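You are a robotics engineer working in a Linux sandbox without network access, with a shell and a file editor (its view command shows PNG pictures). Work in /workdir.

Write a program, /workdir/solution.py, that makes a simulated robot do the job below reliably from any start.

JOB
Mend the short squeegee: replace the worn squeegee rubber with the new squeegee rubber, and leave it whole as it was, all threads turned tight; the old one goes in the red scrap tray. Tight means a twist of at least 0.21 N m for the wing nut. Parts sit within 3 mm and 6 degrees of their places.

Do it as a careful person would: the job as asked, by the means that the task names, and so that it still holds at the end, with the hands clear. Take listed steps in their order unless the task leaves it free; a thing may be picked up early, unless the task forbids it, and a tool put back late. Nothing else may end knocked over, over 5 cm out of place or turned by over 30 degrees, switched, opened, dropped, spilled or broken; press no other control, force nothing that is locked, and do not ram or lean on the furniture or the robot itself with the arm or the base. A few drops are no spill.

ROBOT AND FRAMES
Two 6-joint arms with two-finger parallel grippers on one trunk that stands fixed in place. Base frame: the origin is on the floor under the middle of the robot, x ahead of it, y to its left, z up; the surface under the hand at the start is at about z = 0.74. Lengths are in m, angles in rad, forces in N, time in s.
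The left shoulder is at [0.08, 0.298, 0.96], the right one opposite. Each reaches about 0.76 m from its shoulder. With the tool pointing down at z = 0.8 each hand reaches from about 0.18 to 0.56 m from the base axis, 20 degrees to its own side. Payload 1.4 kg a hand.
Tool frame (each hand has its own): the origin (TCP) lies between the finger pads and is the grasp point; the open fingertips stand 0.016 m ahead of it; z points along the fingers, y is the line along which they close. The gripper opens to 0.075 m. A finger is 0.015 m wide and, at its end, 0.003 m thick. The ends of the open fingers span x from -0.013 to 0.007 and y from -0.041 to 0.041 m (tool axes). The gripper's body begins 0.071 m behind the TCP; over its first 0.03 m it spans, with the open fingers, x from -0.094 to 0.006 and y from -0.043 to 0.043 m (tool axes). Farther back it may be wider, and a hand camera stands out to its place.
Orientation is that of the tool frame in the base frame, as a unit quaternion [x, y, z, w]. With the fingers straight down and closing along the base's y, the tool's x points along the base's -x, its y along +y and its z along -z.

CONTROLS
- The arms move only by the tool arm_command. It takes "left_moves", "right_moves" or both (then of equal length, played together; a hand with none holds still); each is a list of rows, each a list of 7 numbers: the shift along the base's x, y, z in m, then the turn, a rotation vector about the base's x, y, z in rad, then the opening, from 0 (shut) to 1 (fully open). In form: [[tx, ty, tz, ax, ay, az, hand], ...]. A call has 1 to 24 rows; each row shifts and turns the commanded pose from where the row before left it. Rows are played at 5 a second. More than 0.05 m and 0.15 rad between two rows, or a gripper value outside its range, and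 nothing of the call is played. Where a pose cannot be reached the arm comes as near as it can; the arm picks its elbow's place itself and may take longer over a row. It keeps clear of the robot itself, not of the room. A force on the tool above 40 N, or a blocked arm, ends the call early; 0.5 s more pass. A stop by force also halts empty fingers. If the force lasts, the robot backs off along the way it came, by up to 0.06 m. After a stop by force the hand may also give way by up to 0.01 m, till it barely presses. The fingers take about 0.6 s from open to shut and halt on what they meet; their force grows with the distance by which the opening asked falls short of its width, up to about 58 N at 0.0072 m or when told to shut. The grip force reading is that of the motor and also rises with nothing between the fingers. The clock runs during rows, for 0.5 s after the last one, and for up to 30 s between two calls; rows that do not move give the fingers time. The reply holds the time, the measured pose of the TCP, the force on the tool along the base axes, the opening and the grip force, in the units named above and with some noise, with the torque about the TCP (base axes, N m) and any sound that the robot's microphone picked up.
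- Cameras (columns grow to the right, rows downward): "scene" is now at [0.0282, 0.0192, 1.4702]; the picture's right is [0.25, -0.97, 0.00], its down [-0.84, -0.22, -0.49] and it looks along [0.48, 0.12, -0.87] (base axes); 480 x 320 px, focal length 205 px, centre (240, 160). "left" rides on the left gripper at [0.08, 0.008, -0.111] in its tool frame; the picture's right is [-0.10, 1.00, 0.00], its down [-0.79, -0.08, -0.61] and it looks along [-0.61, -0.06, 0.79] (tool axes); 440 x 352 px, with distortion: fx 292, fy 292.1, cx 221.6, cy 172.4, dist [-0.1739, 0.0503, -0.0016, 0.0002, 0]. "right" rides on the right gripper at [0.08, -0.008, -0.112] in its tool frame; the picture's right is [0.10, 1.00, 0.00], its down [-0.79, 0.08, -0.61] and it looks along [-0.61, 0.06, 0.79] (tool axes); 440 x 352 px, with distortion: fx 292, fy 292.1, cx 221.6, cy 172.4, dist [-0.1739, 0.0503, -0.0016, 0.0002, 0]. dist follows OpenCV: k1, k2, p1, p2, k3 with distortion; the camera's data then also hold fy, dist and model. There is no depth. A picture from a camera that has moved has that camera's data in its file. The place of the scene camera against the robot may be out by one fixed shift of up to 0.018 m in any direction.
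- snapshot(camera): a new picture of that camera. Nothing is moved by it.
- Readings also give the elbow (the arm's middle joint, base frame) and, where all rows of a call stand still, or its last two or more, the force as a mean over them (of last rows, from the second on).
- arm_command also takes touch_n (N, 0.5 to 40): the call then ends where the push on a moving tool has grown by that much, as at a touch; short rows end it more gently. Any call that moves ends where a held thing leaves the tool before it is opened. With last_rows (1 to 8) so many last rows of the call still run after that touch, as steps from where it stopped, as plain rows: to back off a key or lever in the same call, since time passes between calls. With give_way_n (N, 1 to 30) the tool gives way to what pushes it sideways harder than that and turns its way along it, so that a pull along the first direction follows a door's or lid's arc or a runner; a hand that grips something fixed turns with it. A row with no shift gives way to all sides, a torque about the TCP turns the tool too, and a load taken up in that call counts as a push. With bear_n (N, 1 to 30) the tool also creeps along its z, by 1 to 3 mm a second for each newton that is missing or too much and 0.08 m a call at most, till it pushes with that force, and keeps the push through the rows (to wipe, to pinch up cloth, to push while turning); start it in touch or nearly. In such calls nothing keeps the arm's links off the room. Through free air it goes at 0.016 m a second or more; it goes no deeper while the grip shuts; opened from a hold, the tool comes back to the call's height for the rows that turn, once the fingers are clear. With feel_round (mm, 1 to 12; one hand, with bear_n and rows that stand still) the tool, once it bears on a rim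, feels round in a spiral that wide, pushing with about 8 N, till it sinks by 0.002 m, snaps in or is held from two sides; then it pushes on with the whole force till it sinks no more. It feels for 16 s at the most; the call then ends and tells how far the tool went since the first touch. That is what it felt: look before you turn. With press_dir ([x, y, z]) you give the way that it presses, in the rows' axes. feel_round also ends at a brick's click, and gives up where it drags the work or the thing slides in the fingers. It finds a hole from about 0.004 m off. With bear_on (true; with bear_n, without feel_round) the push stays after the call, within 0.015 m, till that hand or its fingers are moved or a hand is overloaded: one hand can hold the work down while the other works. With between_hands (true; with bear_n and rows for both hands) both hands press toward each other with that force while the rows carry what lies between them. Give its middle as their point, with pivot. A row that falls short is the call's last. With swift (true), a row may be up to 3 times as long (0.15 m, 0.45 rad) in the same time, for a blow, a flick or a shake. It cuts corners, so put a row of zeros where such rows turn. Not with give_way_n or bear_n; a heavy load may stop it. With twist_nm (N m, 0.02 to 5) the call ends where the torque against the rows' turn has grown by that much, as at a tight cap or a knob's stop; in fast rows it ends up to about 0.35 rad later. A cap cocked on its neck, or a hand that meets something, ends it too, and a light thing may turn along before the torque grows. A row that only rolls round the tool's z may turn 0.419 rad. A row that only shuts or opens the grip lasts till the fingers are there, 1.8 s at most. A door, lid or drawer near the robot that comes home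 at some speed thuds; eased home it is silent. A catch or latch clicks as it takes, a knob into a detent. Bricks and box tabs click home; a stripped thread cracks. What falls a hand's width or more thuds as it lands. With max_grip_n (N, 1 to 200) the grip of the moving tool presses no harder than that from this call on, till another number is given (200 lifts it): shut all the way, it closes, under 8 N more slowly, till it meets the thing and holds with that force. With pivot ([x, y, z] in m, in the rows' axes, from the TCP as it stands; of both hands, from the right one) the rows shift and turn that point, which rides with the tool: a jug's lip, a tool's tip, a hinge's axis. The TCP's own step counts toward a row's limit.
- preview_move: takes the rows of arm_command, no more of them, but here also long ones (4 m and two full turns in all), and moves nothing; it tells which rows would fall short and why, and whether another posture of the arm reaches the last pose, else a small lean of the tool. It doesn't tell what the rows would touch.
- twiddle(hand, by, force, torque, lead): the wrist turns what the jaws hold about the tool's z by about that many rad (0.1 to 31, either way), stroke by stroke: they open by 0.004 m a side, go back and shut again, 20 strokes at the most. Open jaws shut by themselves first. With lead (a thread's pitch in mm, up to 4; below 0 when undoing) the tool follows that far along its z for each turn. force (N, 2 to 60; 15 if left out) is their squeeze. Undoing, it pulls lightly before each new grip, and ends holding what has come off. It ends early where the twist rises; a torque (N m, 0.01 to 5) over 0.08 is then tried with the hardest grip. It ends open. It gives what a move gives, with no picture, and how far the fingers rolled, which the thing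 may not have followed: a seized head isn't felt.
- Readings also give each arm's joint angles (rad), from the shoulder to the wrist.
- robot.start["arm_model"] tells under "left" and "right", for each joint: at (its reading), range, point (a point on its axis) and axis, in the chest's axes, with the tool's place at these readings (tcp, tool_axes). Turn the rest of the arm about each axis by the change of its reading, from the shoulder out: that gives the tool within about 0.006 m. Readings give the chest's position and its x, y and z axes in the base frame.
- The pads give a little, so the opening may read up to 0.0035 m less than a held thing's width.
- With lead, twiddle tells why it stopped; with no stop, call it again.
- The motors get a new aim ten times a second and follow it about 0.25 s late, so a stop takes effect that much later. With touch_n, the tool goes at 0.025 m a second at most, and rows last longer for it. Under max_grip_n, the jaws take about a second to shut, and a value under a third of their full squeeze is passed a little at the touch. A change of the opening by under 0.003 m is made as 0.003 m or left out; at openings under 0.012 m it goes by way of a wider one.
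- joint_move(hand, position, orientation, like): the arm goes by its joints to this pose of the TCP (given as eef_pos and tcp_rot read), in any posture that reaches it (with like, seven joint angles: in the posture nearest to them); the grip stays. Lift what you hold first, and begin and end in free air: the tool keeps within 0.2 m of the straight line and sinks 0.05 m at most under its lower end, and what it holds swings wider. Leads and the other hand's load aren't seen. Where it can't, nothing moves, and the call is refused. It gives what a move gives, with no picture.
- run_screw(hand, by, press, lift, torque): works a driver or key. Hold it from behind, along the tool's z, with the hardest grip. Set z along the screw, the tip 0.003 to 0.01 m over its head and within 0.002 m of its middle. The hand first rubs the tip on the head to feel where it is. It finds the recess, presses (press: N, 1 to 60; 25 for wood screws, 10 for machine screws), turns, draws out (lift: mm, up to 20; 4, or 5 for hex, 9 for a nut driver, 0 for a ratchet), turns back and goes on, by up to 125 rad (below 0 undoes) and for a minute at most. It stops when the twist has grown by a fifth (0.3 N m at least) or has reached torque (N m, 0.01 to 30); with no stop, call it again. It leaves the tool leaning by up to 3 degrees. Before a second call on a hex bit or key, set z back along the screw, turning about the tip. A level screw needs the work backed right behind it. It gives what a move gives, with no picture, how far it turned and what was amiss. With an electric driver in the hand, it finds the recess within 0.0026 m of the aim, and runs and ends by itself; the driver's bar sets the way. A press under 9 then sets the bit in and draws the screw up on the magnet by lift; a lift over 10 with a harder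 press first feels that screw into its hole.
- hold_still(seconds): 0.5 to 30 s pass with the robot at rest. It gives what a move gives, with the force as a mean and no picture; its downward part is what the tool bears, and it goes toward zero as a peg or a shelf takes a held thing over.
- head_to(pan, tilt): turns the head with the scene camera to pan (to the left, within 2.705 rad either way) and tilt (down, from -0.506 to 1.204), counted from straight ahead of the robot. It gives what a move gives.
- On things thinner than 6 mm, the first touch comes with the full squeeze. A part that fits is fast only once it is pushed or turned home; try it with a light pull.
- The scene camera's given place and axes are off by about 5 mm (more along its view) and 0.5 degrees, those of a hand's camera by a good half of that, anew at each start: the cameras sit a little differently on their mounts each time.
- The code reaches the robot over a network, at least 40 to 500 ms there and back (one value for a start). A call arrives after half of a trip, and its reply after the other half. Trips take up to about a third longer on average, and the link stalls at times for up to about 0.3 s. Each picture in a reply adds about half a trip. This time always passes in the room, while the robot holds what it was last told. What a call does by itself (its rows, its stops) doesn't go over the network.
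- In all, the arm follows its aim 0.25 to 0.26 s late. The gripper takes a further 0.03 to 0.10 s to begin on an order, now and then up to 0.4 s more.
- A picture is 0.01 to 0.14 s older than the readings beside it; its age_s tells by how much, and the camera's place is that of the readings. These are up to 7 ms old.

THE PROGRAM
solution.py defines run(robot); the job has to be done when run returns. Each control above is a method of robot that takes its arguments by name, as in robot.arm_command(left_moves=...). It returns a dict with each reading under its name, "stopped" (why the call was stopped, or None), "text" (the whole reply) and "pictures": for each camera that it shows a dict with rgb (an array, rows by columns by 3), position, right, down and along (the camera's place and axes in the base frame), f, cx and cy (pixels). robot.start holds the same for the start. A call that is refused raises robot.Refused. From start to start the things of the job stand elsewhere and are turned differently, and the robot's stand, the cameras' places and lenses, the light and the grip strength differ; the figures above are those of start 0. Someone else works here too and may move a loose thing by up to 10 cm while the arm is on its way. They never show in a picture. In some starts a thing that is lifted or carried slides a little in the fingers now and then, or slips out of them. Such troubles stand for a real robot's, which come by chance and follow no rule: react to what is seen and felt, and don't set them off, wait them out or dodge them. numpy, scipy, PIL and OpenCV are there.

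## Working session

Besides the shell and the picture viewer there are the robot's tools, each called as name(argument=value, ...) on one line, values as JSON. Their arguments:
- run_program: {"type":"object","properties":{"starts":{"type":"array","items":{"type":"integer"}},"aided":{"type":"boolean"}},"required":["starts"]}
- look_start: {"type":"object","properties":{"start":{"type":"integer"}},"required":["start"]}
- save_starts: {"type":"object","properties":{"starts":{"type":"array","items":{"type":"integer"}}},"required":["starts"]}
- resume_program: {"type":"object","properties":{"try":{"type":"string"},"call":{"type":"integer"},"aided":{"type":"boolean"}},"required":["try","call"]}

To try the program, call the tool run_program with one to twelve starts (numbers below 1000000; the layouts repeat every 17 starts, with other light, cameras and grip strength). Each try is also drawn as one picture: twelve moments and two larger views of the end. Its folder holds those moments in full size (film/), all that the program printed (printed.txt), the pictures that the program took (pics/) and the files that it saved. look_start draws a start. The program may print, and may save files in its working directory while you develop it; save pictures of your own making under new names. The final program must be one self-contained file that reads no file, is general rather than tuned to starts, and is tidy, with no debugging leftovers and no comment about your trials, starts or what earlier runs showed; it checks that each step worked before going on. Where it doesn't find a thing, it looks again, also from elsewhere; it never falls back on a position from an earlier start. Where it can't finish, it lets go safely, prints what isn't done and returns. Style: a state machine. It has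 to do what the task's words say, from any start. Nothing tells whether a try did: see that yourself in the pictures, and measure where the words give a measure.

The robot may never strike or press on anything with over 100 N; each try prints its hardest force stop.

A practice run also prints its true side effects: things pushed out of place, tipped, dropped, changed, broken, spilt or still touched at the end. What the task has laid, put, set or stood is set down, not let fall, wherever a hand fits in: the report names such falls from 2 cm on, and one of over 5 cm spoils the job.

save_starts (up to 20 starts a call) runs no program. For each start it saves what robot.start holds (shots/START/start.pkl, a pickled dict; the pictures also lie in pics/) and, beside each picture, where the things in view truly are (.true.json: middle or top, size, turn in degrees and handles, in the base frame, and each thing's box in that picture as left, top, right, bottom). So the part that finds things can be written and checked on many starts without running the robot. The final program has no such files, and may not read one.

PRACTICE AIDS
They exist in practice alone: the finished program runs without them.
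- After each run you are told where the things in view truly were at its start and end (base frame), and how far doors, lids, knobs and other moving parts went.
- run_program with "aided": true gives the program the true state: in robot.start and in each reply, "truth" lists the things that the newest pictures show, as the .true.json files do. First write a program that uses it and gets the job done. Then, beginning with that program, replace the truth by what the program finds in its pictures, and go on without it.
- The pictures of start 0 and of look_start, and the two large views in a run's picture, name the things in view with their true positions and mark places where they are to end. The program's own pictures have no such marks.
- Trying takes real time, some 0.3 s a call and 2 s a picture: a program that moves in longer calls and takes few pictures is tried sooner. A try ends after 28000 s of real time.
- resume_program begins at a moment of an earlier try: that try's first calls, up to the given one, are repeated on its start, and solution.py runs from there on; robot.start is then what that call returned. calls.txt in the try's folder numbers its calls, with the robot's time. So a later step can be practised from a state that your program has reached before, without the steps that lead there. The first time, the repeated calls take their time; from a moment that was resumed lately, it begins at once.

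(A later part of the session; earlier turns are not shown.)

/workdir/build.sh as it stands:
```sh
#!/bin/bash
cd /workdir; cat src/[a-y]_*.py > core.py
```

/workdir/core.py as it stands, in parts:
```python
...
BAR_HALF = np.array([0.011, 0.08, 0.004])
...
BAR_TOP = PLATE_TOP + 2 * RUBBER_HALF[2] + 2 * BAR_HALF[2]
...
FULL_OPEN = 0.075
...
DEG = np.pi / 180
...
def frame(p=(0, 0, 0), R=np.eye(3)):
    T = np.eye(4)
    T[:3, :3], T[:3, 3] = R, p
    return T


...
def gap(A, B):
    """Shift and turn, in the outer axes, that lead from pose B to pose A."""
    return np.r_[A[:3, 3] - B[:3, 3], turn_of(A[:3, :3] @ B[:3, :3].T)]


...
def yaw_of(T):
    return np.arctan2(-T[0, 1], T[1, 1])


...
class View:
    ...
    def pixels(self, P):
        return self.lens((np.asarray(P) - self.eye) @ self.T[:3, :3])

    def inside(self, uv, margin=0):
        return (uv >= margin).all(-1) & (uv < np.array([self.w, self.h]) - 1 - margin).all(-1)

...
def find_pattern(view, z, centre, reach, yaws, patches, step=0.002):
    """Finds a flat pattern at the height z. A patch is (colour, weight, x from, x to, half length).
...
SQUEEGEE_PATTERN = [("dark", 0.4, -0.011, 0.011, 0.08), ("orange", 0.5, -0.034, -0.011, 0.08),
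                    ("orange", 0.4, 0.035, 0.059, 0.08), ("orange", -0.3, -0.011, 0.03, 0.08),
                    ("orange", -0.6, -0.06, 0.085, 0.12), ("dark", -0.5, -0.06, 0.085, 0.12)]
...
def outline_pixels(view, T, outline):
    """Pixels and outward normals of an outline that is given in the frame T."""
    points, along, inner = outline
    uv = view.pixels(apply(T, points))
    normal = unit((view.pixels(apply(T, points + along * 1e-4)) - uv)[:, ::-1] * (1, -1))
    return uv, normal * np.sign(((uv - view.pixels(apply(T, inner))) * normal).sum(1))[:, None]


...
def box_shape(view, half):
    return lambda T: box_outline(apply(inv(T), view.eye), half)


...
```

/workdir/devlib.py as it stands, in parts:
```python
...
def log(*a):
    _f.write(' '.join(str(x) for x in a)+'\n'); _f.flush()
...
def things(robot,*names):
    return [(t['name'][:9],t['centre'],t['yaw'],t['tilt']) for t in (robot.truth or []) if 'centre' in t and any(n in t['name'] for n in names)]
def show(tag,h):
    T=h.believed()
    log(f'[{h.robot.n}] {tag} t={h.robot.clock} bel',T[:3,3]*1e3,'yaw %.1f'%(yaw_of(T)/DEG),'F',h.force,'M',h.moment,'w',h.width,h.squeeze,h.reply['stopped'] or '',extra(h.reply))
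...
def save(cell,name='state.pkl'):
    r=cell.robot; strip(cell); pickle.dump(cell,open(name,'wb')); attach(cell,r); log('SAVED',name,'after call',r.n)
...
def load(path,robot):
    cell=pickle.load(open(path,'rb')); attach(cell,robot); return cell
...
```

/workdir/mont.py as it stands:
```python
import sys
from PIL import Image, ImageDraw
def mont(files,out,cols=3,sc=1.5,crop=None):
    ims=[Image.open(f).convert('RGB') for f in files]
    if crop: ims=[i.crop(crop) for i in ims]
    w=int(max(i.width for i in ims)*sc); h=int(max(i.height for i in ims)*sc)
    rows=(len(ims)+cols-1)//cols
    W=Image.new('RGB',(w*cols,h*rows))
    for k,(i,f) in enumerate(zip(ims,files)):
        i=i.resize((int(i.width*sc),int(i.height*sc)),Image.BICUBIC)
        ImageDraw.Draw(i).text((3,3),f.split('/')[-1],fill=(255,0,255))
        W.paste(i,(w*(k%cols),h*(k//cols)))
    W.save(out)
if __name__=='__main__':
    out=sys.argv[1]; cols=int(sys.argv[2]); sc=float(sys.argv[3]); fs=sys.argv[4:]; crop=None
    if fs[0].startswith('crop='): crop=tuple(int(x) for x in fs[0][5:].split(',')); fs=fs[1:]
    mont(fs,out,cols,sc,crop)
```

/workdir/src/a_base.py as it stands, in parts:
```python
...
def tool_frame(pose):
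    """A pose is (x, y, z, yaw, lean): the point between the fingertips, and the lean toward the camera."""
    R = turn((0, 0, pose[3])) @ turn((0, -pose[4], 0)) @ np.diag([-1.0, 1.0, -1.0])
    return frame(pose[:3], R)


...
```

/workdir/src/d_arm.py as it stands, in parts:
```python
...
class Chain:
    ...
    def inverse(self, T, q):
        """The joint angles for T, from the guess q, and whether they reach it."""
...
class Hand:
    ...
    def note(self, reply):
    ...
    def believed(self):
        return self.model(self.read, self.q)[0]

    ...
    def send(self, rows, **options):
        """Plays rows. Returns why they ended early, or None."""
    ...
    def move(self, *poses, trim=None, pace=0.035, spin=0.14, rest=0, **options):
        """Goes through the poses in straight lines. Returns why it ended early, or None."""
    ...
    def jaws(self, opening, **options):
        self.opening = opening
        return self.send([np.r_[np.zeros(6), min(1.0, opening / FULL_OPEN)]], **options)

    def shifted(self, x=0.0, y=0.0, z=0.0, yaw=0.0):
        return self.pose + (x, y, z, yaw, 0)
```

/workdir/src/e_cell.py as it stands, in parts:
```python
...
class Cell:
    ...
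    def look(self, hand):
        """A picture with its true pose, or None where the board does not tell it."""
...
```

View /workdir/start0/pics/000_scene.png

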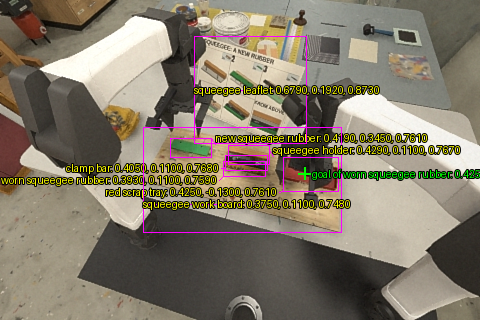

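```bash
cd /workdir && ls runs/006_start0 runs/006_start0/pics && cat runs/006_start0/dev.txt | head -60 && cat runs/006_start0/calls.txt | tail -5 && python3 mont.py my/m1.png 4 1 runs/006_start0/pics/*left*.png runs/006_start0/pics/*right*.png
```

```text
runs/006_start0:
calls.txt
dev.txt
film
film.png
map.png
pics
printed.txt
solution.py
state.pkl

runs/006_start0/pics:
000_left.json
000_left.png
000_right.json
000_right.png
000_scene.json
000_scene.png
003_scene.json
003_scene.png
005_left.json
005_left.png
008_left.json
008_left.png
010_left.json
010_left.png
013_left.json
013_left.png
015_left.json
015_left.png
018_left.json
018_left.png
020_left.json
020_left.png
023_left.json
023_left.png
027_right.json
027_right.png
029_right.json
029_right.png
032_right.json
032_right.png
034_right.json
034_right.png
037_right.json
037_right.png
039_right.json
039_right.png
041_right.json
041_right.png
044_right.json
044_right.png
head camera: squeegee at [0.41 0.09], fit 0.76
hand camera: squeegee at [ 0. -0.], fit 0.76
bar: off by [-10.9   2.2] mm, -1.70 degrees, scale -0.96 %, share 0.72
bar: off by [0.2 0.9] mm, 0.05 degrees, scale -0.88 %, share 0.67
cpu 8.925093536 56.2
left shift [-1.72  0.48 -1.48] dq [ 0.53 -0.44  1.47  1.82  2.28  4.29] sag [-1.04  0.58 -0.31] origin [388.95  95.52 746.73] [-0.08 -0.05 -0.01]
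    [-0.25 -0.34 -0.24  0.   -0.14 -0.08] 
    [-0.25 -0.06 -0.21  0.07 -0.01  0.04] (197, np.float64(0.7665369649805448))
    [-0.46  0.62  0.15  0.12  0.    0.2 ] (215, np.float64(0.8704453441295547))
    [ 0.13 -0.58  0.32 -0.18  0.    0.01] (271, np.float64(0.8495297805642633))
    [ 0.56 -0.26  0.44 -0.2  -0.12 -0.19] (262, np.float64(0.9357142857142857))
    [-0.33  0.29  0.4  -0.12  0.02 -0.14] (230, np.float64(0.9504132231404959))
    [ 0.18  0.31 -0.34  0.09  0.12  0.02] (305, np.float64(0.9104477611940298))
    [ 0.43  0.03 -0.51  0.18 -0.2   0.14] (226, np.float64(0.8528301886792453))
right shift [-3.48  0.2   0.69] dq [-0.76  0.21  0.2   0.55 -2.19  0.18] sag [-2.58  1.38  0.93] origin [399.45  98.72 747.87] [0.19 0.53 0.01]
    [-0.23 -0.24 -0.08 -0.04 -0.13  0.11] (410, np.float64(0.9276018099547512))
    [-1.14  0.77 -0.93 -0.11  0.08  0.09] (314, np.float64(0.9181286549707602))
    [ 0.67 -0.26  0.42  0.06 -0.03 -0.22] (313, np.float64(0.9152046783625731))
    [-0.13  0.36 -0.32  0.02  0.08 -0.1 ] (259, np.float64(0.9119718309859155))
    [-0.15  1.26  0.27  0.12 -0.06  0.17] (175, np.float64(0.9259259259259259))
    [ 0.73 -0.48  1.46  0.17 -0.06 -0.01] (128, np.float64(0.9411764705882353))
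    [ 0.07 -0.81 -0.12 -0.13  0.01  0.03] (307, np.float64(0.9303030303030303))
    [ 0.17 -0.61 -0.7  -0.09 -0.06 -0.05] (269, np.float64(0.9307958477508651))
SAVED state.pkl after call 38
34 52.3 s snapshot
35 56.2 s arm_command
36 56.4 s snapshot
37 60.7 s arm_command
38 64.0 s arm_command
```

View /workdir/my/m1.png

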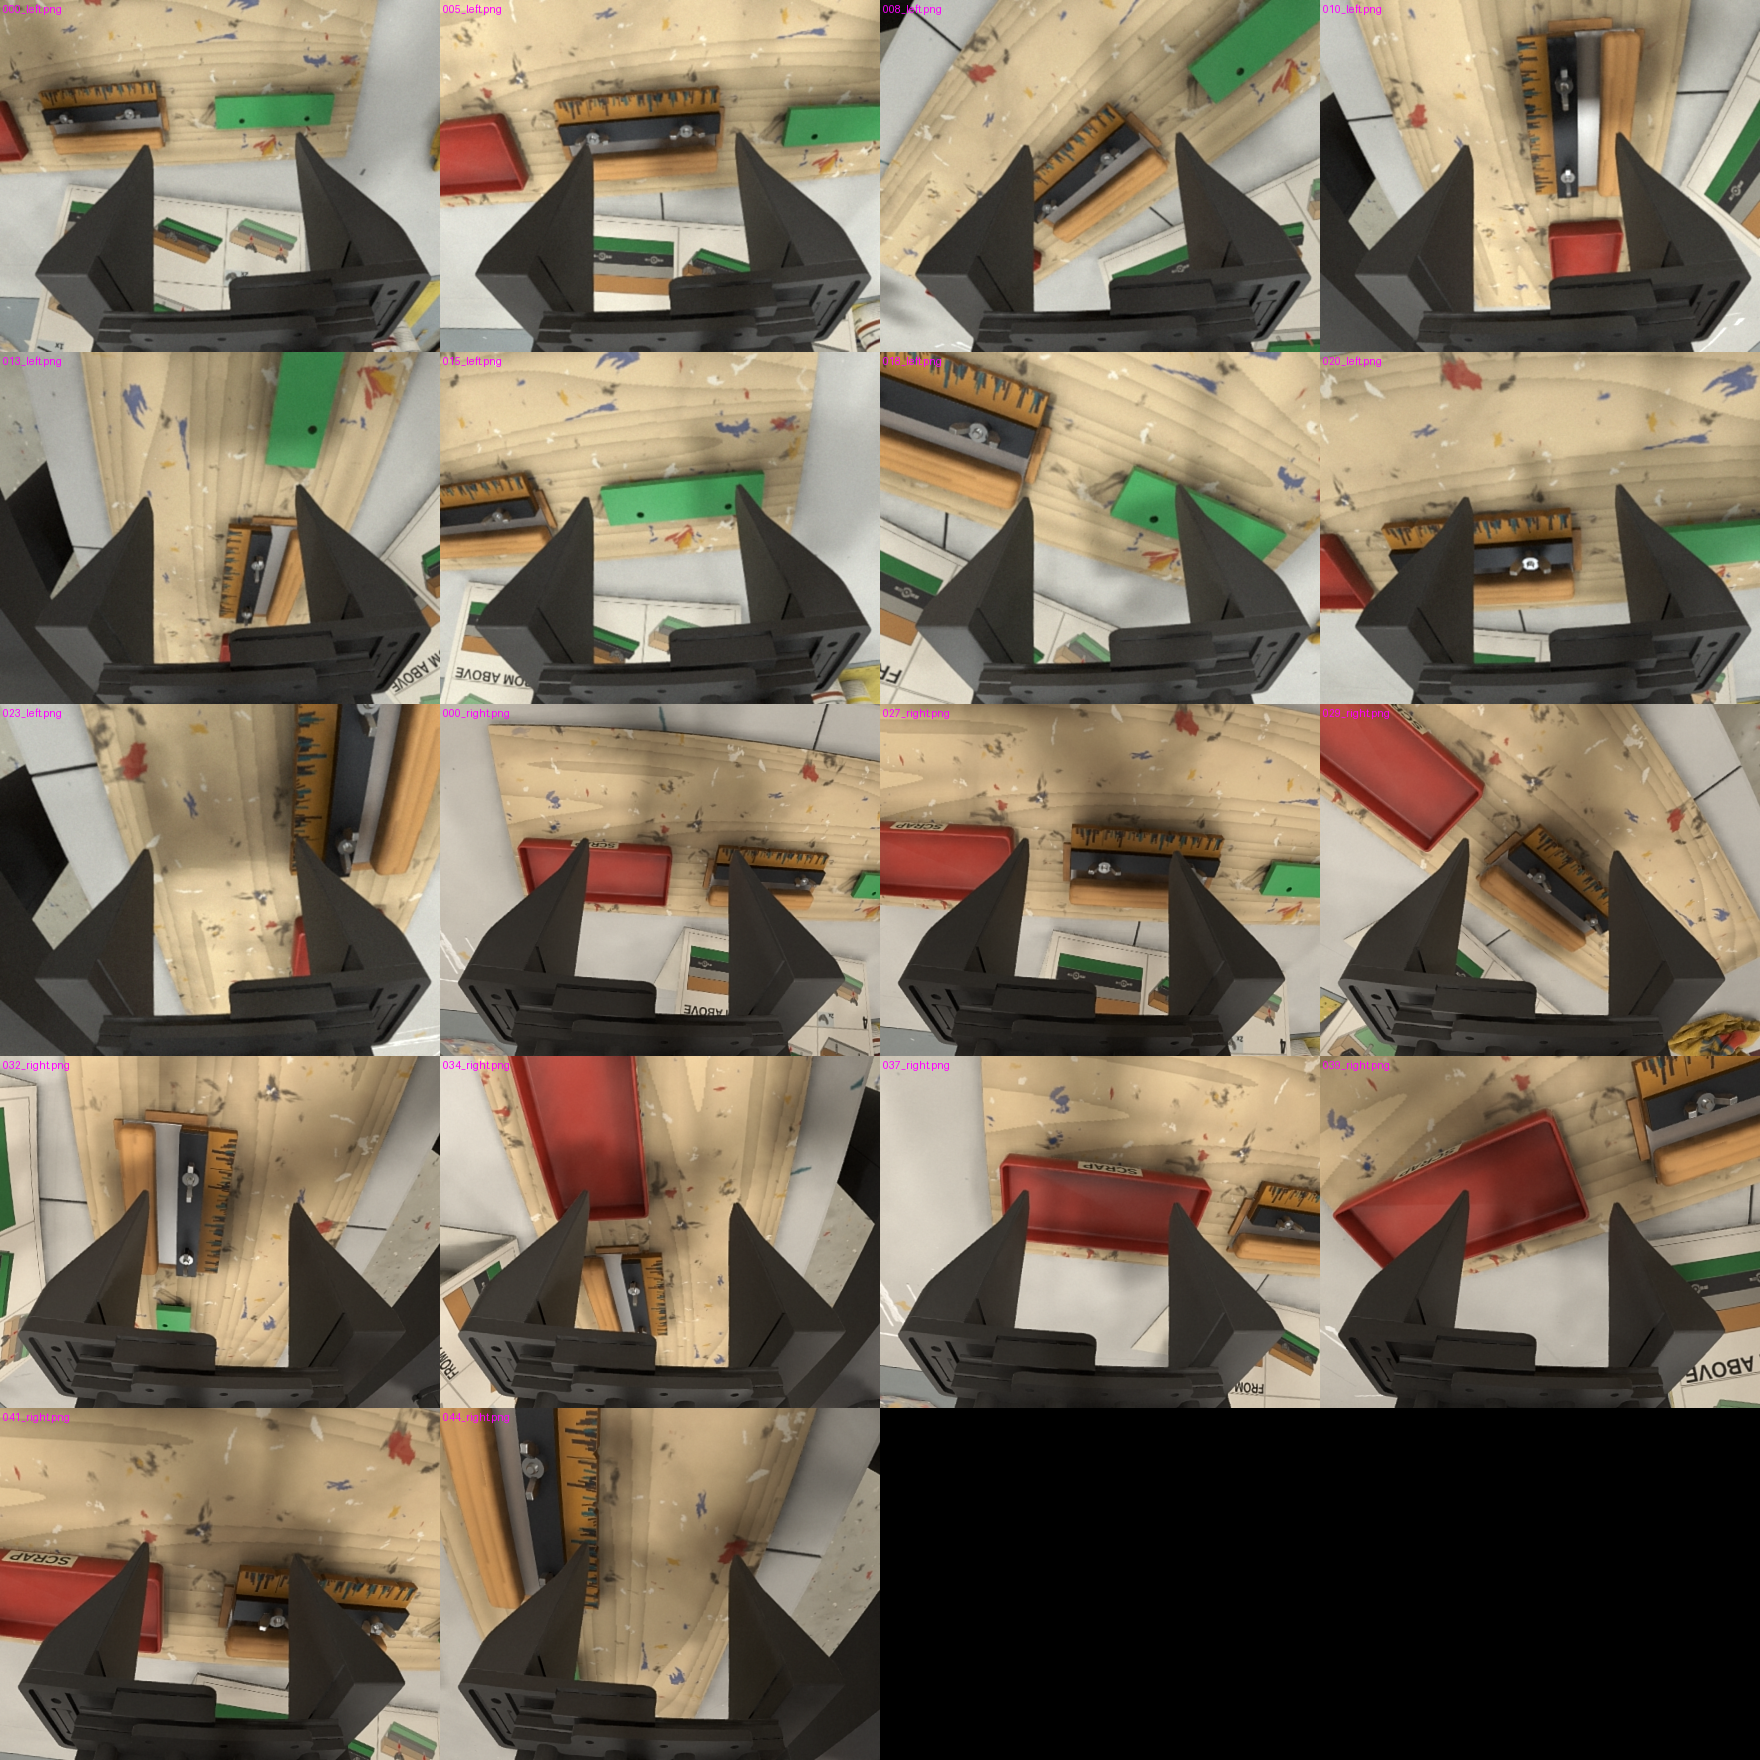

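```bash
cd /workdir && cat >> devlib.py <<'EOF'
U=np.repeat([1e3,1/DEG],3)
def servo(c,h,pose,tol=0.0005,tries=5,gain=1.0,first=True):
    pose=np.array(pose,float)
    if first: h.move(pose,rest=2)
    for k in range(tries):
        v=c.look(h)
        if v is None: log('  no look'); return None
        e=gap(tool_frame(pose),v.tool)
        log(f'  [{h.robot.n}] servo err',e*U,'model',gap(v.tool,h.believed())*U,'F',h.force,getattr(v,'quality',''))
        if np.linalg.norm(e[:3])<tol or k==tries-1: return v
        h.move(pose,trim=h.trim+gain*e,rest=2)
EOF
cat > solution.py <<'EOF'
import sys; sys.path.insert(0,'/workdir')
from devlib import *
@guarded
def run(robot):
    c=load('/workdir/runs/006_start0/state.pkl',robot)
    h=c.hands[0]
    h.opening=0.036
    servo(c,h,(0,0.045,0.06,-90*DEG,10*DEG),tries=4)
    log(things(robot,'nut'))
    servo(c,h,(0,0.045,0.028,-90*DEG,10*DEG),tries=6)
    log(h.reply['text'])
    h.jaws(0,max_grip_n=30); show('shut',h)
    v=c.look(h); log(v.tool[:3,3]*1e3, things(robot,'nut'))
    save(c)
    h.jaws(0,max_grip_n=200); show('shut',h)
    for k in range(14):
        h.move(h.shifted(yaw=(3 if k<6 else 19.5)*DEG),rest=2); show('turn cmd %.0f'%(h.pose[3]/DEG),h)
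        if k in(5,9,13):
            v=c.look(h); log(v and v.tool[:3,3]*1e3, things(robot,'nut','holder'))
    log(h.reply['text'])
EOF
./build.sh
```

```text
(no output)
```

resume_program(try="006_start0", call=38, aided=true)

```text
start 0: the program ran to its end; ended at 111 s after 40 calls; force stops 0; side effects: squeegee nut0 is still touched; picture: runs/007_start0/film.png
truly, at the start (base frame, m): new squeegee rubber middle [0.419, 0.345, 0.761], turned -90.0 degrees; clamp bar middle [0.405, 0.11, 0.768], turned -90.0 degrees; wing nut middle [0.405, 0.155, 0.781], turned -90.0 degrees; wing nut middle [0.405, 0.065, 0.781], turned -90.0 degrees; worn squeegee rubber middle [0.393, 0.11, 0.759], turned -90.0 degrees; red scrap tray top [0.425, -0.13, 0.753], turned -90.0 degrees; red scrap tray middle [0.425, -0.13, 0.761], turned -90.0 degrees; squeegee work board middle [0.375, 0.11, 0.748], turned -90.0 degrees; squeegee holder middle [0.429, 0.11, 0.767], turned -90.0 degrees; squeegee leaflet middle [0.679, 0.192, 0.873], turned -103.0 degrees
truly, at the end (base frame, m): new squeegee rubber middle [0.419, 0.345, 0.761], turned -90.0 degrees; clamp bar middle [0.404, 0.109, 0.768], turned -90.0 degrees; wing nut middle [0.404, 0.154, 0.782], turned 84.0 degrees; worn squeegee rubber middle [0.393, 0.109, 0.76], turned -90.0 degrees; red scrap tray top [0.425, -0.13, 0.753], turned -90.0 degrees; squeegee holder middle [0.428, 0.109, 0.768], turned -90.0 degrees; squeegee work board middle [0.375, 0.11, 0.748], turned -90.0 degrees; squeegee leaflet middle [0.679, 0.192, 0.873], turned -103.0 degrees; red scrap tray middle [0.425, -0.13, 0.761], turned -90.0 degrees
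```

```bash
cd /workdir && cat runs/007_start0/dev.txt; ls runs/007_start0/pics; python3 mont.py my/m1.png 3 1.3 $(ls runs/007_start0/pics/*left*.png | tail -6)
```

```text
  [2] servo err [-0.25 -2.96 -2.98 -1.16 -0.48 -1.38] model [-0.03  1.66 -0.64  0.46 -0.01  0.19] F [-3.94  2.32  0.26] (167, np.float64(0.8697916666666666))
  [4] servo err [ 0.   -0.49  0.39 -0.24 -0.29 -0.18] model [ 0.1   1.75 -0.55  0.47 -0.08  0.25] F [ 1.66 -0.69  0.98] (165, np.float64(0.868421052631579))
  [6] servo err [ 1.09 -1.03  2.75 -0.13 -0.13  0.35] model [-0.27  1.64 -1.06  0.46  0.01  0.11] F [ 4.9  -2.16 -1.15] (165, np.float64(0.8823529411764706))
  [8] servo err [-2.7   1.74 -0.02  0.39  0.43  0.37] model [-0.24  1.66 -0.99  0.37 -0.01  0.02] F [-0.51  0.14 -1.57] (163, np.float64(0.8624338624338624))
[('wing nut', [0.405, 0.155, 0.781], -90.0, 0), ('wing nut', [0.405, 0.065, 0.781], -90.0, 0)]
  [10] servo err [-1.66  1.73 -3.51  0.48  0.5   0.42] model [ 0.1   1.67 -0.82  0.36 -0.15  0.06] F [-0.1   0.63  2.29] (131, np.float64(0.8791946308724832))
  [12] servo err [ 0.33  0.99 -0.17  0.32  0.19  0.42] model [ 0.29  1.04 -0.25  0.34 -0.17  0.02] F [0.01 0.39 2.16] (120, np.float64(0.8823529411764706))
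  [14] servo err [-1.28  1.83  1.13  0.25  0.06  0.29] model [ 0.19  1.14 -0.41  0.32 -0.12 -0.01] F [-4.49  2.3   1.09] (119, np.float64(0.8814814814814815))
  [16] servo err [ 0.71  1.02  1.95  0.15 -0.27 -0.26] model [-0.09  0.84 -0.79  0.23  0.02 -0.01] F [ 2.63 -0.74 -0.51] (121, np.float64(0.8897058823529411))
  [18] servo err [ 1.84  0.41  1.86  0.03 -0.51 -0.26] model [-0.59 -0.17 -1.28  0.26  0.01 -0.14] F [ 2.33 -1.32 -2.61] (119, np.float64(0.8686131386861314))
  [20] servo err [ 2.48 -0.39 -0.55 -0.03 -0.27 -0.26] model [-0.86 -0.   -1.09  0.17  0.1  -0.17] F [ 4.78 -2.19 -1.66] (123, np.float64(0.8785714285714286))
clock: 83.2
left_eef_pos: [0.4045, 0.1334, 0.7957]
left_tcp_rot: [0.724, 0.679, -0.077, 0.094]
left_ft_force: [5.0, -2.4, -1.6]
left_mean force: [4.78, -2.19, -1.66]
left_moment: [-0.06, 0.05, 0.03]
left_width: 0.036
left_gripper_force: 0.1
left_joint angles: [0.463, 0.564, 0.0, 1.847, 0.607, 1.36, -1.161]
left_elbow: [0.204, 0.2281, 1.183]
right_eef_pos: [0.24, -0.3645, 0.955]
right_tcp_rot: [-0.027, 0.999, -0.021, -0.005]
right_ft_force: [0.1, -0.2, -0.2]
right_mean force: [0.39, -0.11, -0.58]
right_moment: [-0.06, -0.04, -0.02]
right_width: 0.075
right_gripper_force: 0.0
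right_joint angles: [-0.239, -0.147, 0.0, 2.063, 1.225, 1.614, -0.293]
right_elbow: [0.042, -0.2959, 1.221]
left joints allow a turn about the tool's z of: [0.873, -3.316]
chest position: [-0.0, 0.0, 0.9598]
chest axes: [[1.0, 0.0, 0.0], [0.0, 1.0, 0.0], [0.0, 0.0, 1.0]]
head pan, tilt: [0.255, 1.056]
[21] shut t=86.5 bel [ 0.75 45.34 29.73] yaw -89.9 F [ 1.98 -1.02 -1.26] M [0.02 0.04 0.05] w 0.0032 29.5  
[-0.04 45.2  28.74] [('wing nut', [0.405, 0.155, 0.781], -90.0, 0), ('wing nut', [0.405, 0.065, 0.781], -90.0, 0)]
SAVED state.pkl after call 22
[23] shut t=88.6 bel [ 0.53 45.03 29.76] yaw -89.9 F [-2.59  0.86 -0.06] M [-0.01 -0.05 -0.01] w 0.0029 58.1  
[24] turn cmd -87 t=89.9 bel [ 0.73 45.57 29.83] yaw -88.5 F [ 4.88 -1.67  0.07] M [-0.01  0.04 -0.26] w 0.0029 57.4  
[25] turn cmd -84 t=91.2 bel [ 1.48 45.69 29.92] yaw -85.6 F [ 1.14 -0.46  0.13] M [ 0.04  0.04 -0.25] w 0.0029 57.5  
[26] turn cmd -81 t=92.5 bel [ 1.97 45.33 30.31] yaw -82.5 F [-2.78  1.71  0.16] M [ 0.06  0.02 -0.21] w 0.0029 58.2  
[27] turn cmd -78 t=93.8 bel [ 2.89 45.63 30.08] yaw -79.2 F [ 2.63 -0.76 -0.17] M [ 0.01  0.07 -0.18] w 0.0029 58.2  
[28] turn cmd -75 t=95.2 bel [ 3.63 46.11 29.97] yaw -76.6 F [ 1.07 -0.11  0.13] M [ 0.07  0.04 -0.13] w 0.0029 57.9  
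[29] turn cmd -72 t=96.5 bel [ 4.14 45.84 30.1 ] yaw -73.4 F [ 5.77 -1.72 -0.08] M [ 0.04  0.06 -0.13] w 0.0029 57.8  
[ 3.54 45.85 28.88] [('wing nut', [0.405, 0.155, 0.782], -74.0, 0), ('squeegee ', [0.429, 0.11, 0.767], -90.0, 0)]
[31] turn cmd -52 t=98.6 bel [ 7.07 45.91 30.09] yaw -53.6 F [-0.58  2.04  0.07] M [-0.12  0.02 -0.11] w 0.0029 57.3  
[32] turn cmd -33 t=100.3 bel [10.3  48.83 31.03] yaw -34.2 F [6.15 0.5  0.34] M [-0.11  0.04 -0.11] w 0.0029 57.8  
[33] turn cmd -13 t=102.0 bel [11.34 52.42 31.03] yaw -14.7 F [5.5  2.43 0.18] M [-0.31 -0.02 -0.17] w 0.003 58.3  
[34] turn cmd 6 t=103.7 bel [11.58 56.47 31.15] yaw 4.7 F [7.   3.95 0.43] M [-0.36  0.02 -0.19] w 0.003 57.9  
[12.52 60.16 30.55] [('wing nut', [0.403, 0.154, 0.782], 3.0, 3), ('wing nut', [0.403, 0.064, 0.782], -90.0, 3), ('squeegee ', [0.428, 0.11, 0.769], -90.0, 3)]
[36] turn cmd 26 t=105.8 bel [10.52 60.78 31.16] yaw 24.5 F [4.17 6.73 0.77] M [-0.4  -0.04 -0.17] w 0.0032 58.2  
[37] turn cmd 45 t=107.5 bel [ 8.85 64.08 31.15] yaw 44.5 F [2.53 8.96 0.75] M [-0.3  -0.01 -0.12] w 0.0029 58.3  
[38] turn cmd 64 t=109.2 bel [ 5.39 67.61 30.61] yaw 64.0 F [0.75 9.41 1.55] M [-0.18  0.06 -0.07] w 0.0029 57.9  
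[39] turn cmd 84 t=111.0 bel [ 1.14 69.33 30.57] yaw 83.5 F [2.08 7.69 0.2 ] M [-0.01 -0.01 -0.03] w 0.0029 57.2  
[ 1.09 73.95 29.73] [('wing nut', [0.404, 0.154, 0.782], 84.0, 1), ('squeegee ', [0.428, 0.109, 0.768], -90.0, 1)]
clock: 111.0
left_eef_pos: [0.4004, 0.1513, 0.7962]
left_tcp_rot: [-0.64, 0.76, 0.057, 0.096]
left_ft_force: [4.4, 5.8, -0.2]
left_mean force: [2.08, 7.69, 0.2]
left_moment: [-0.01, -0.01, -0.03]
left_width: 0.0029
left_gripper_force: 57.2
left_joint angles: [0.4, 0.548, 0.0, 1.869, 0.742, 1.794, 1.799]
left_elbow: [0.205, 0.2391, 1.1849]
right_eef_pos: [0.2399, -0.3646, 0.955]
right_tcp_rot: [-0.027, 0.999, -0.021, -0.005]
right_ft_force: [0.9, 0.2, -0.4]
right_mean force: [0.33, 0.22, -0.29]
right_moment: [-0.04, -0.06, -0.03]
right_width: 0.075
right_gripper_force: 0.1
right_joint angles: [-0.239, -0.147, 0.0, 2.063, 1.225, 1.614, -0.295]
right_elbow: [0.042, -0.2959, 1.221]
left joints allow a turn about the tool's z of: [4.014, -0.175]
chest position: [-0.0, 0.0001, 0.9598]
chest axes: [[1.0, 0.0, 0.0], [0.0, 1.0, -0.0002], [0.0, 0.0002, 1.0]]
head pan, tilt: [0.255, 1.056]
050_left.json
050_left.png
053_left.json
053_left.png
055_left.json
055_left.png
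057_left.json
057_left.png
060_left.json
060_left.png
062_left.json
062_left.png
064_left.json
064_left.png
067_left.json
067_left.png
069_left.json
069_left.png
071_left.json
071_left.png
074_left.json
074_left.png
083_left.json
083_left.png
089_left.json
089_left.png
096_left.json
096_left.png
```

View /workdir/my/m1.png

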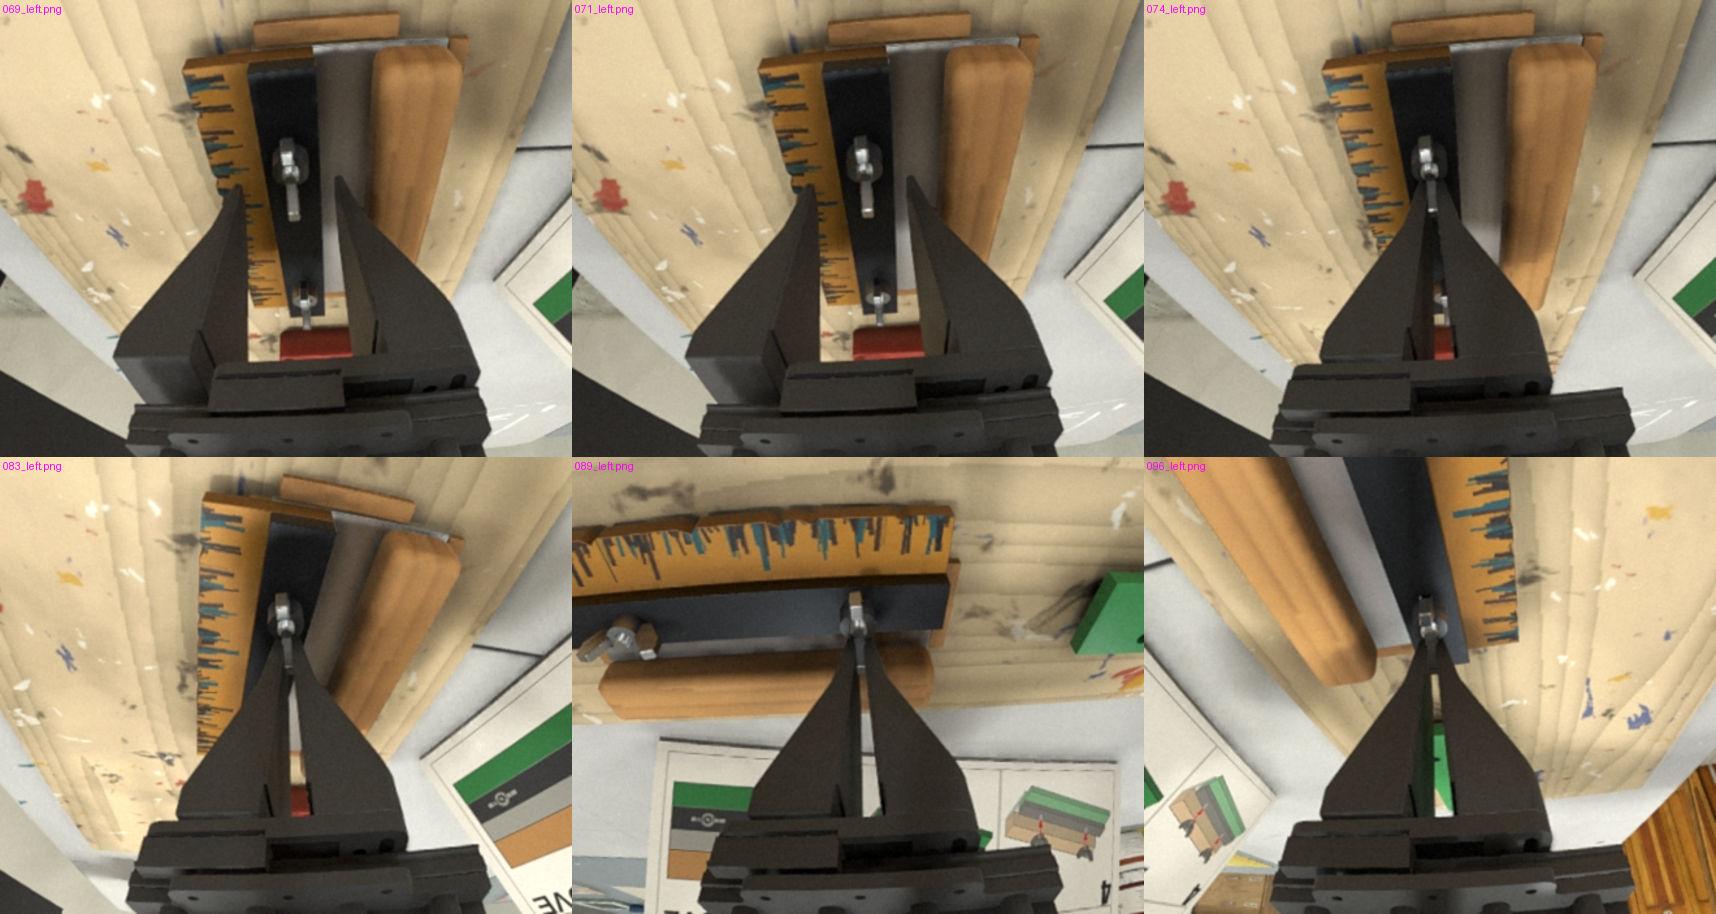

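```bash
cd /workdir && cat > t_bar.py <<'EOF'
import sys,pickle,numpy as np,cv2
import core
from core import *
np.set_printoptions(suppress=True,linewidth=170,precision=2)
c=pickle.load(open(sys.argv[1],'rb'))
ims=[]
for v in c.board.views:
    T,fit=find_pattern(v,BAR_TOP,(0,0),0.04,np.arange(-8,8.1,1)*DEG,SQUEEGEE_PATTERN,0.001)
    print(T[:2,3]*1e3,yaw_of(T)/DEG,round(float(fit),2))
def overlay(c,out):
    ims=[]
    for v in c.board.views:
        if not v.inside(v.pixels([(0,0,0.02)])).all(): continue
        im=cv2.resize(v.rgb,None,fx=3,fy=3,interpolation=cv2.INTER_CUBIC)
        T=frame((0,0,BAR_TOP-BAR_HALF[2]))
        uv,_=outline_pixels(v,T,box_shape(v,BAR_HALF)(T))
        for p in np.vstack([uv,v.pixels([(0,.045,.032),(0,-.045,.032)])]): cv2.circle(im,tuple(((p+.5)*3-.5).round().astype(int).tolist()),1,(255,0,255),-1)
        u,w=((v.pixels([(0,0,0.02)])[0])*3).astype(int)
        im=cv2.copyMakeBorder(im,400,400,400,400,cv2.BORDER_CONSTANT)[w+100:w+700,u+100:u+700]
        ims.append(im)
    ims=ims[:6]
    while len(ims)<6: ims.append(ims[0]*0)
    cv2.imwrite(out,np.vstack([np.hstack(ims[:3]),np.hstack(ims[3:6])])[...,::-1])
overlay(c,'my/m1.png')
EOF
python3 t_bar.py runs/006_start0/state.pkl
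```

```text
[-1. 14.] -0.0 0.72
[-1. 18.] -0.0 0.66
[-0.7  17.01] -1.0 0.69
[-1. 20.] -0.0 0.68
[-1. 25.] -0.0 0.61
[-1. 16.] -0.0 0.55
[-2. 16.] -0.0 0.5
[ -1. -22.] -0.0 0.57
[-2. 13.] -0.0 0.66
[-1.  9.] -0.0 0.66
[-1.16  8.98] 1.0 0.53
[-1. -2.] -0.0 0.61
[-1.  0.] -0.0 0.47
[-1. 10.] -0.0 0.36
[-2. 12.] -0.0 0.47
[-1.3  16.98] 1.0 0.65
```

View /workdir/my/m1.png

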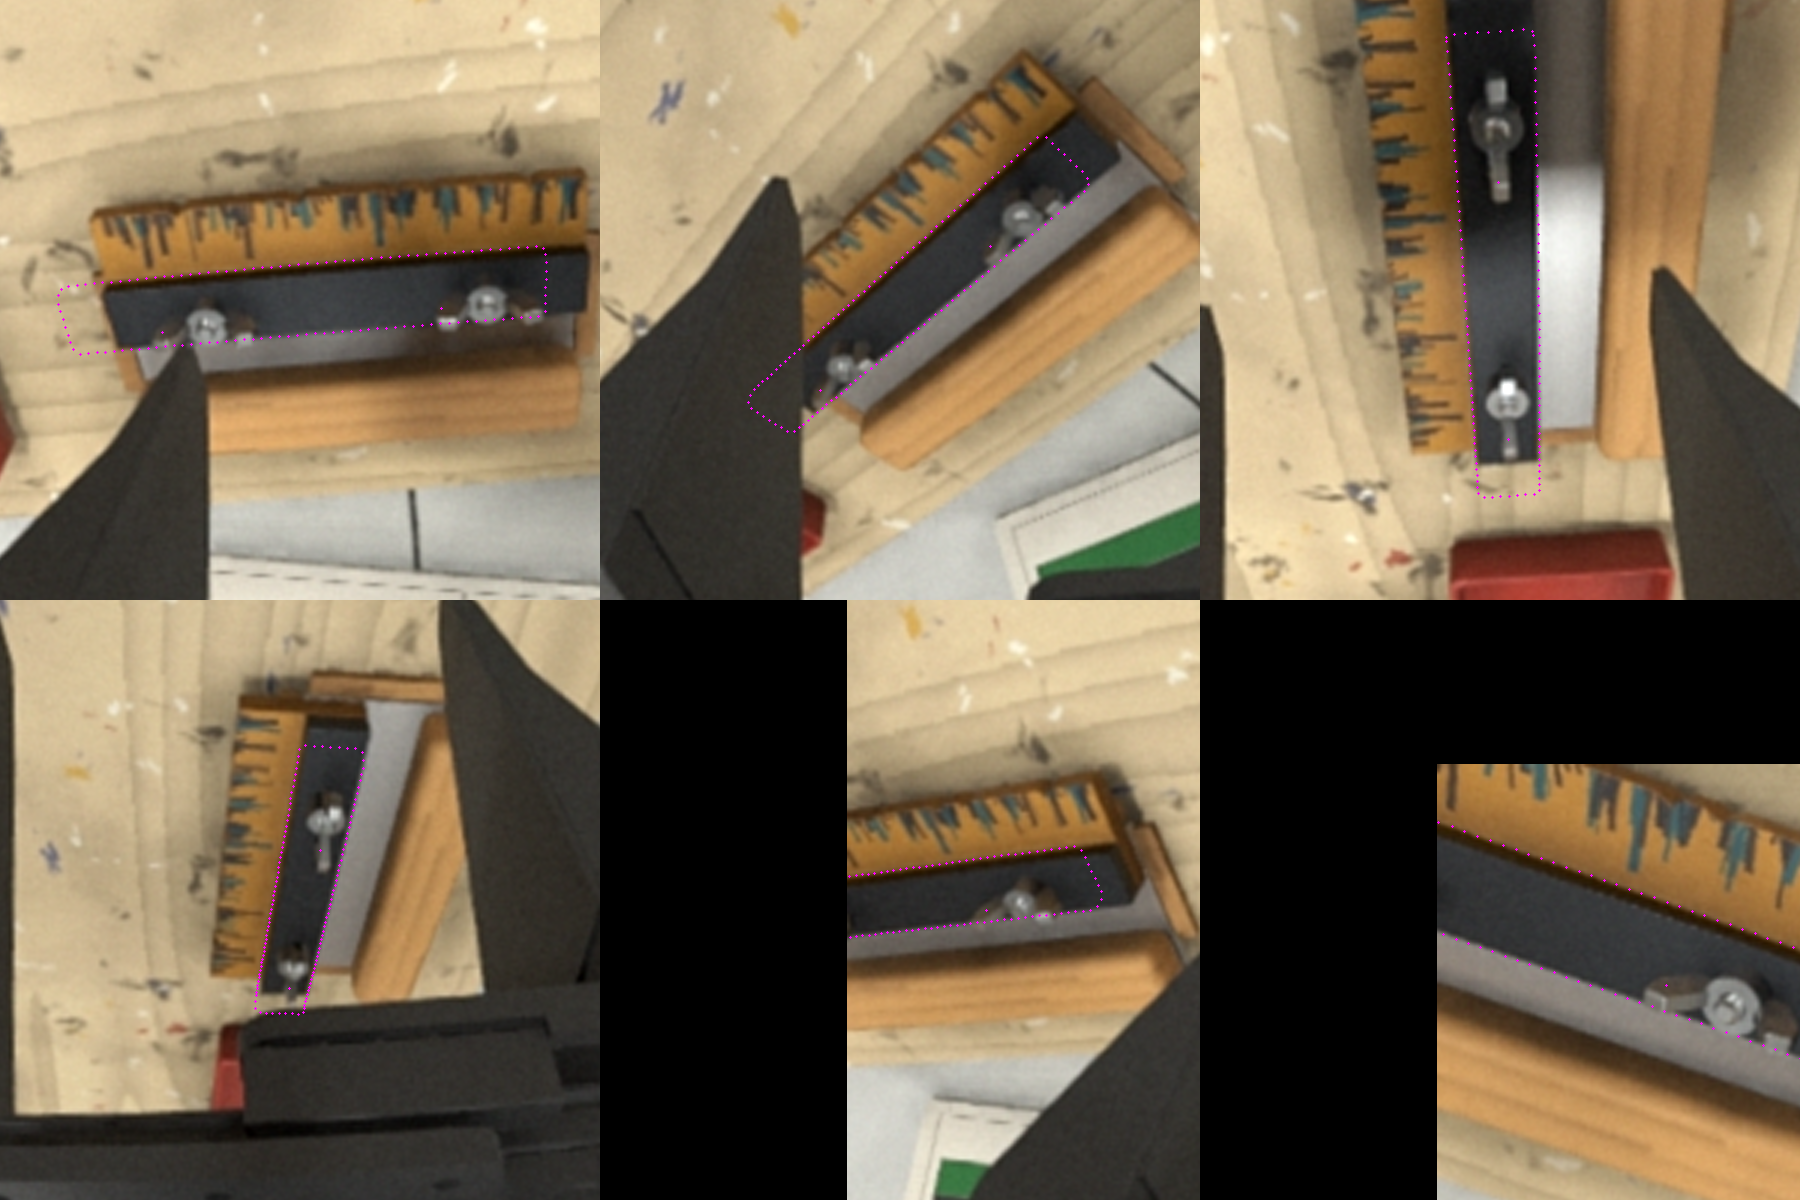

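```bash
cd /workdir && cat >> devlib.py <<'EOF'
def jerr(h):
    qa=h.chain.inverse(h.aim,h.q)[0]; qr=h.chain.inverse(h.read,h.q)[0]
    return qa,qr
def jlog(tag,h):
    qa,qr=jerr(h)
    if not hasattr(h,'q0'): h.q0=qa
    log(f'{tag:8s} aim',(qa-h.q0)*1e3,'read',(qr-h.q0)*1e3,'e',gap(h.aim,h.read)[:3]*1e3,'F',h.force)
EOF
cat > solution.py <<'EOF'
import sys; sys.path.insert(0,'/workdir')
from devlib import *
@guarded
def run(robot):
    np.set_printoptions(suppress=True,linewidth=200,precision=1,floatmode='fixed',formatter={'float':lambda x:'%5.1f'%x})
    c=load('/workdir/runs/006_start0/state.pkl',robot)
    h=c.hands[0]
    h.opening=0.036
    h.move((0,0.06,0.08,-90*DEG,10*DEG),rest=2); jlog('arrive',h)
    for k in range(3):
        h.move(h.pose,rest=2); jlog('zero',h)
    h.note(robot.hold_still(seconds=10)); jlog('hold',h)
    for ax in 'zxy':
        for s in (1,-1):
            for k in range(8):
                h.move(h.shifted(**{ax:s*0.0004}),rest=2); jlog(ax+'%+d'%s,h)
    o=h.opening/FULL_OPEN
    rng=np.random.default_rng(0)
    for k in range(8):
        h.move(h.shifted(*(rng.normal(size=3)*0.004)),rest=2); jlog('jump',h)
        n=16
        t=np.arange(n+1)
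        a=0.004*(1-t/n)*(t>0)
        P=a[:,None]*np.stack([np.sin(t*np.pi/2),np.cos(t*np.pi/2),np.sin(t*np.pi/2+(0.8 if k%2 else 2.4))],1)
        rows=[np.r_[d,0,0,0,o] for d in np.diff(P,axis=0)]
        h.send(rows); jlog(' dither',h)
EOF
```

```text
(no output)
```

resume_program(try="006_start0", call=38)

```text
start 0: the program ran to its end; ended at 187 s after 69 calls; force stops 0; side effects: none; picture: runs/008_start0/film.png
truly, at the start (base frame, m): new squeegee rubber middle [0.419, 0.345, 0.761], turned -90.0 degrees; clamp bar middle [0.405, 0.11, 0.768], turned -90.0 degrees; wing nut middle [0.405, 0.155, 0.781], turned -90.0 degrees; wing nut middle [0.405, 0.065, 0.781], turned -90.0 degrees; worn squeegee rubber middle [0.393, 0.11, 0.759], turned -90.0 degrees; red scrap tray top [0.425, -0.13, 0.753], turned -90.0 degrees; red scrap tray middle [0.425, -0.13, 0.761], turned -90.0 degrees; squeegee work board middle [0.375, 0.11, 0.748], turned -90.0 degrees; squeegee holder middle [0.429, 0.11, 0.767], turned -90.0 degrees; squeegee leaflet middle [0.679, 0.192, 0.873], turned -103.0 degrees
truly, at the end (base frame, m): new squeegee rubber middle [0.419, 0.345, 0.761], turned -90.0 degrees; clamp bar middle [0.405, 0.11, 0.768], turned -90.0 degrees; wing nut middle [0.405, 0.155, 0.781], turned -90.0 degrees; wing nut middle [0.405, 0.065, 0.781], turned -90.0 degrees; worn squeegee rubber middle [0.393, 0.11, 0.759], turned -90.0 degrees; red scrap tray top [0.425, -0.13, 0.753], turned -90.0 degrees; squeegee holder middle [0.429, 0.11, 0.767], turned -90.0 degrees; squeegee work board middle [0.375, 0.11, 0.748], turned -90.0 degrees; squeegee leaflet middle [0.679, 0.192, 0.873], turned -103.0 degrees; red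 scrap tray middle [0.425, -0.13, 0.761], turned -90.0 degrees
```

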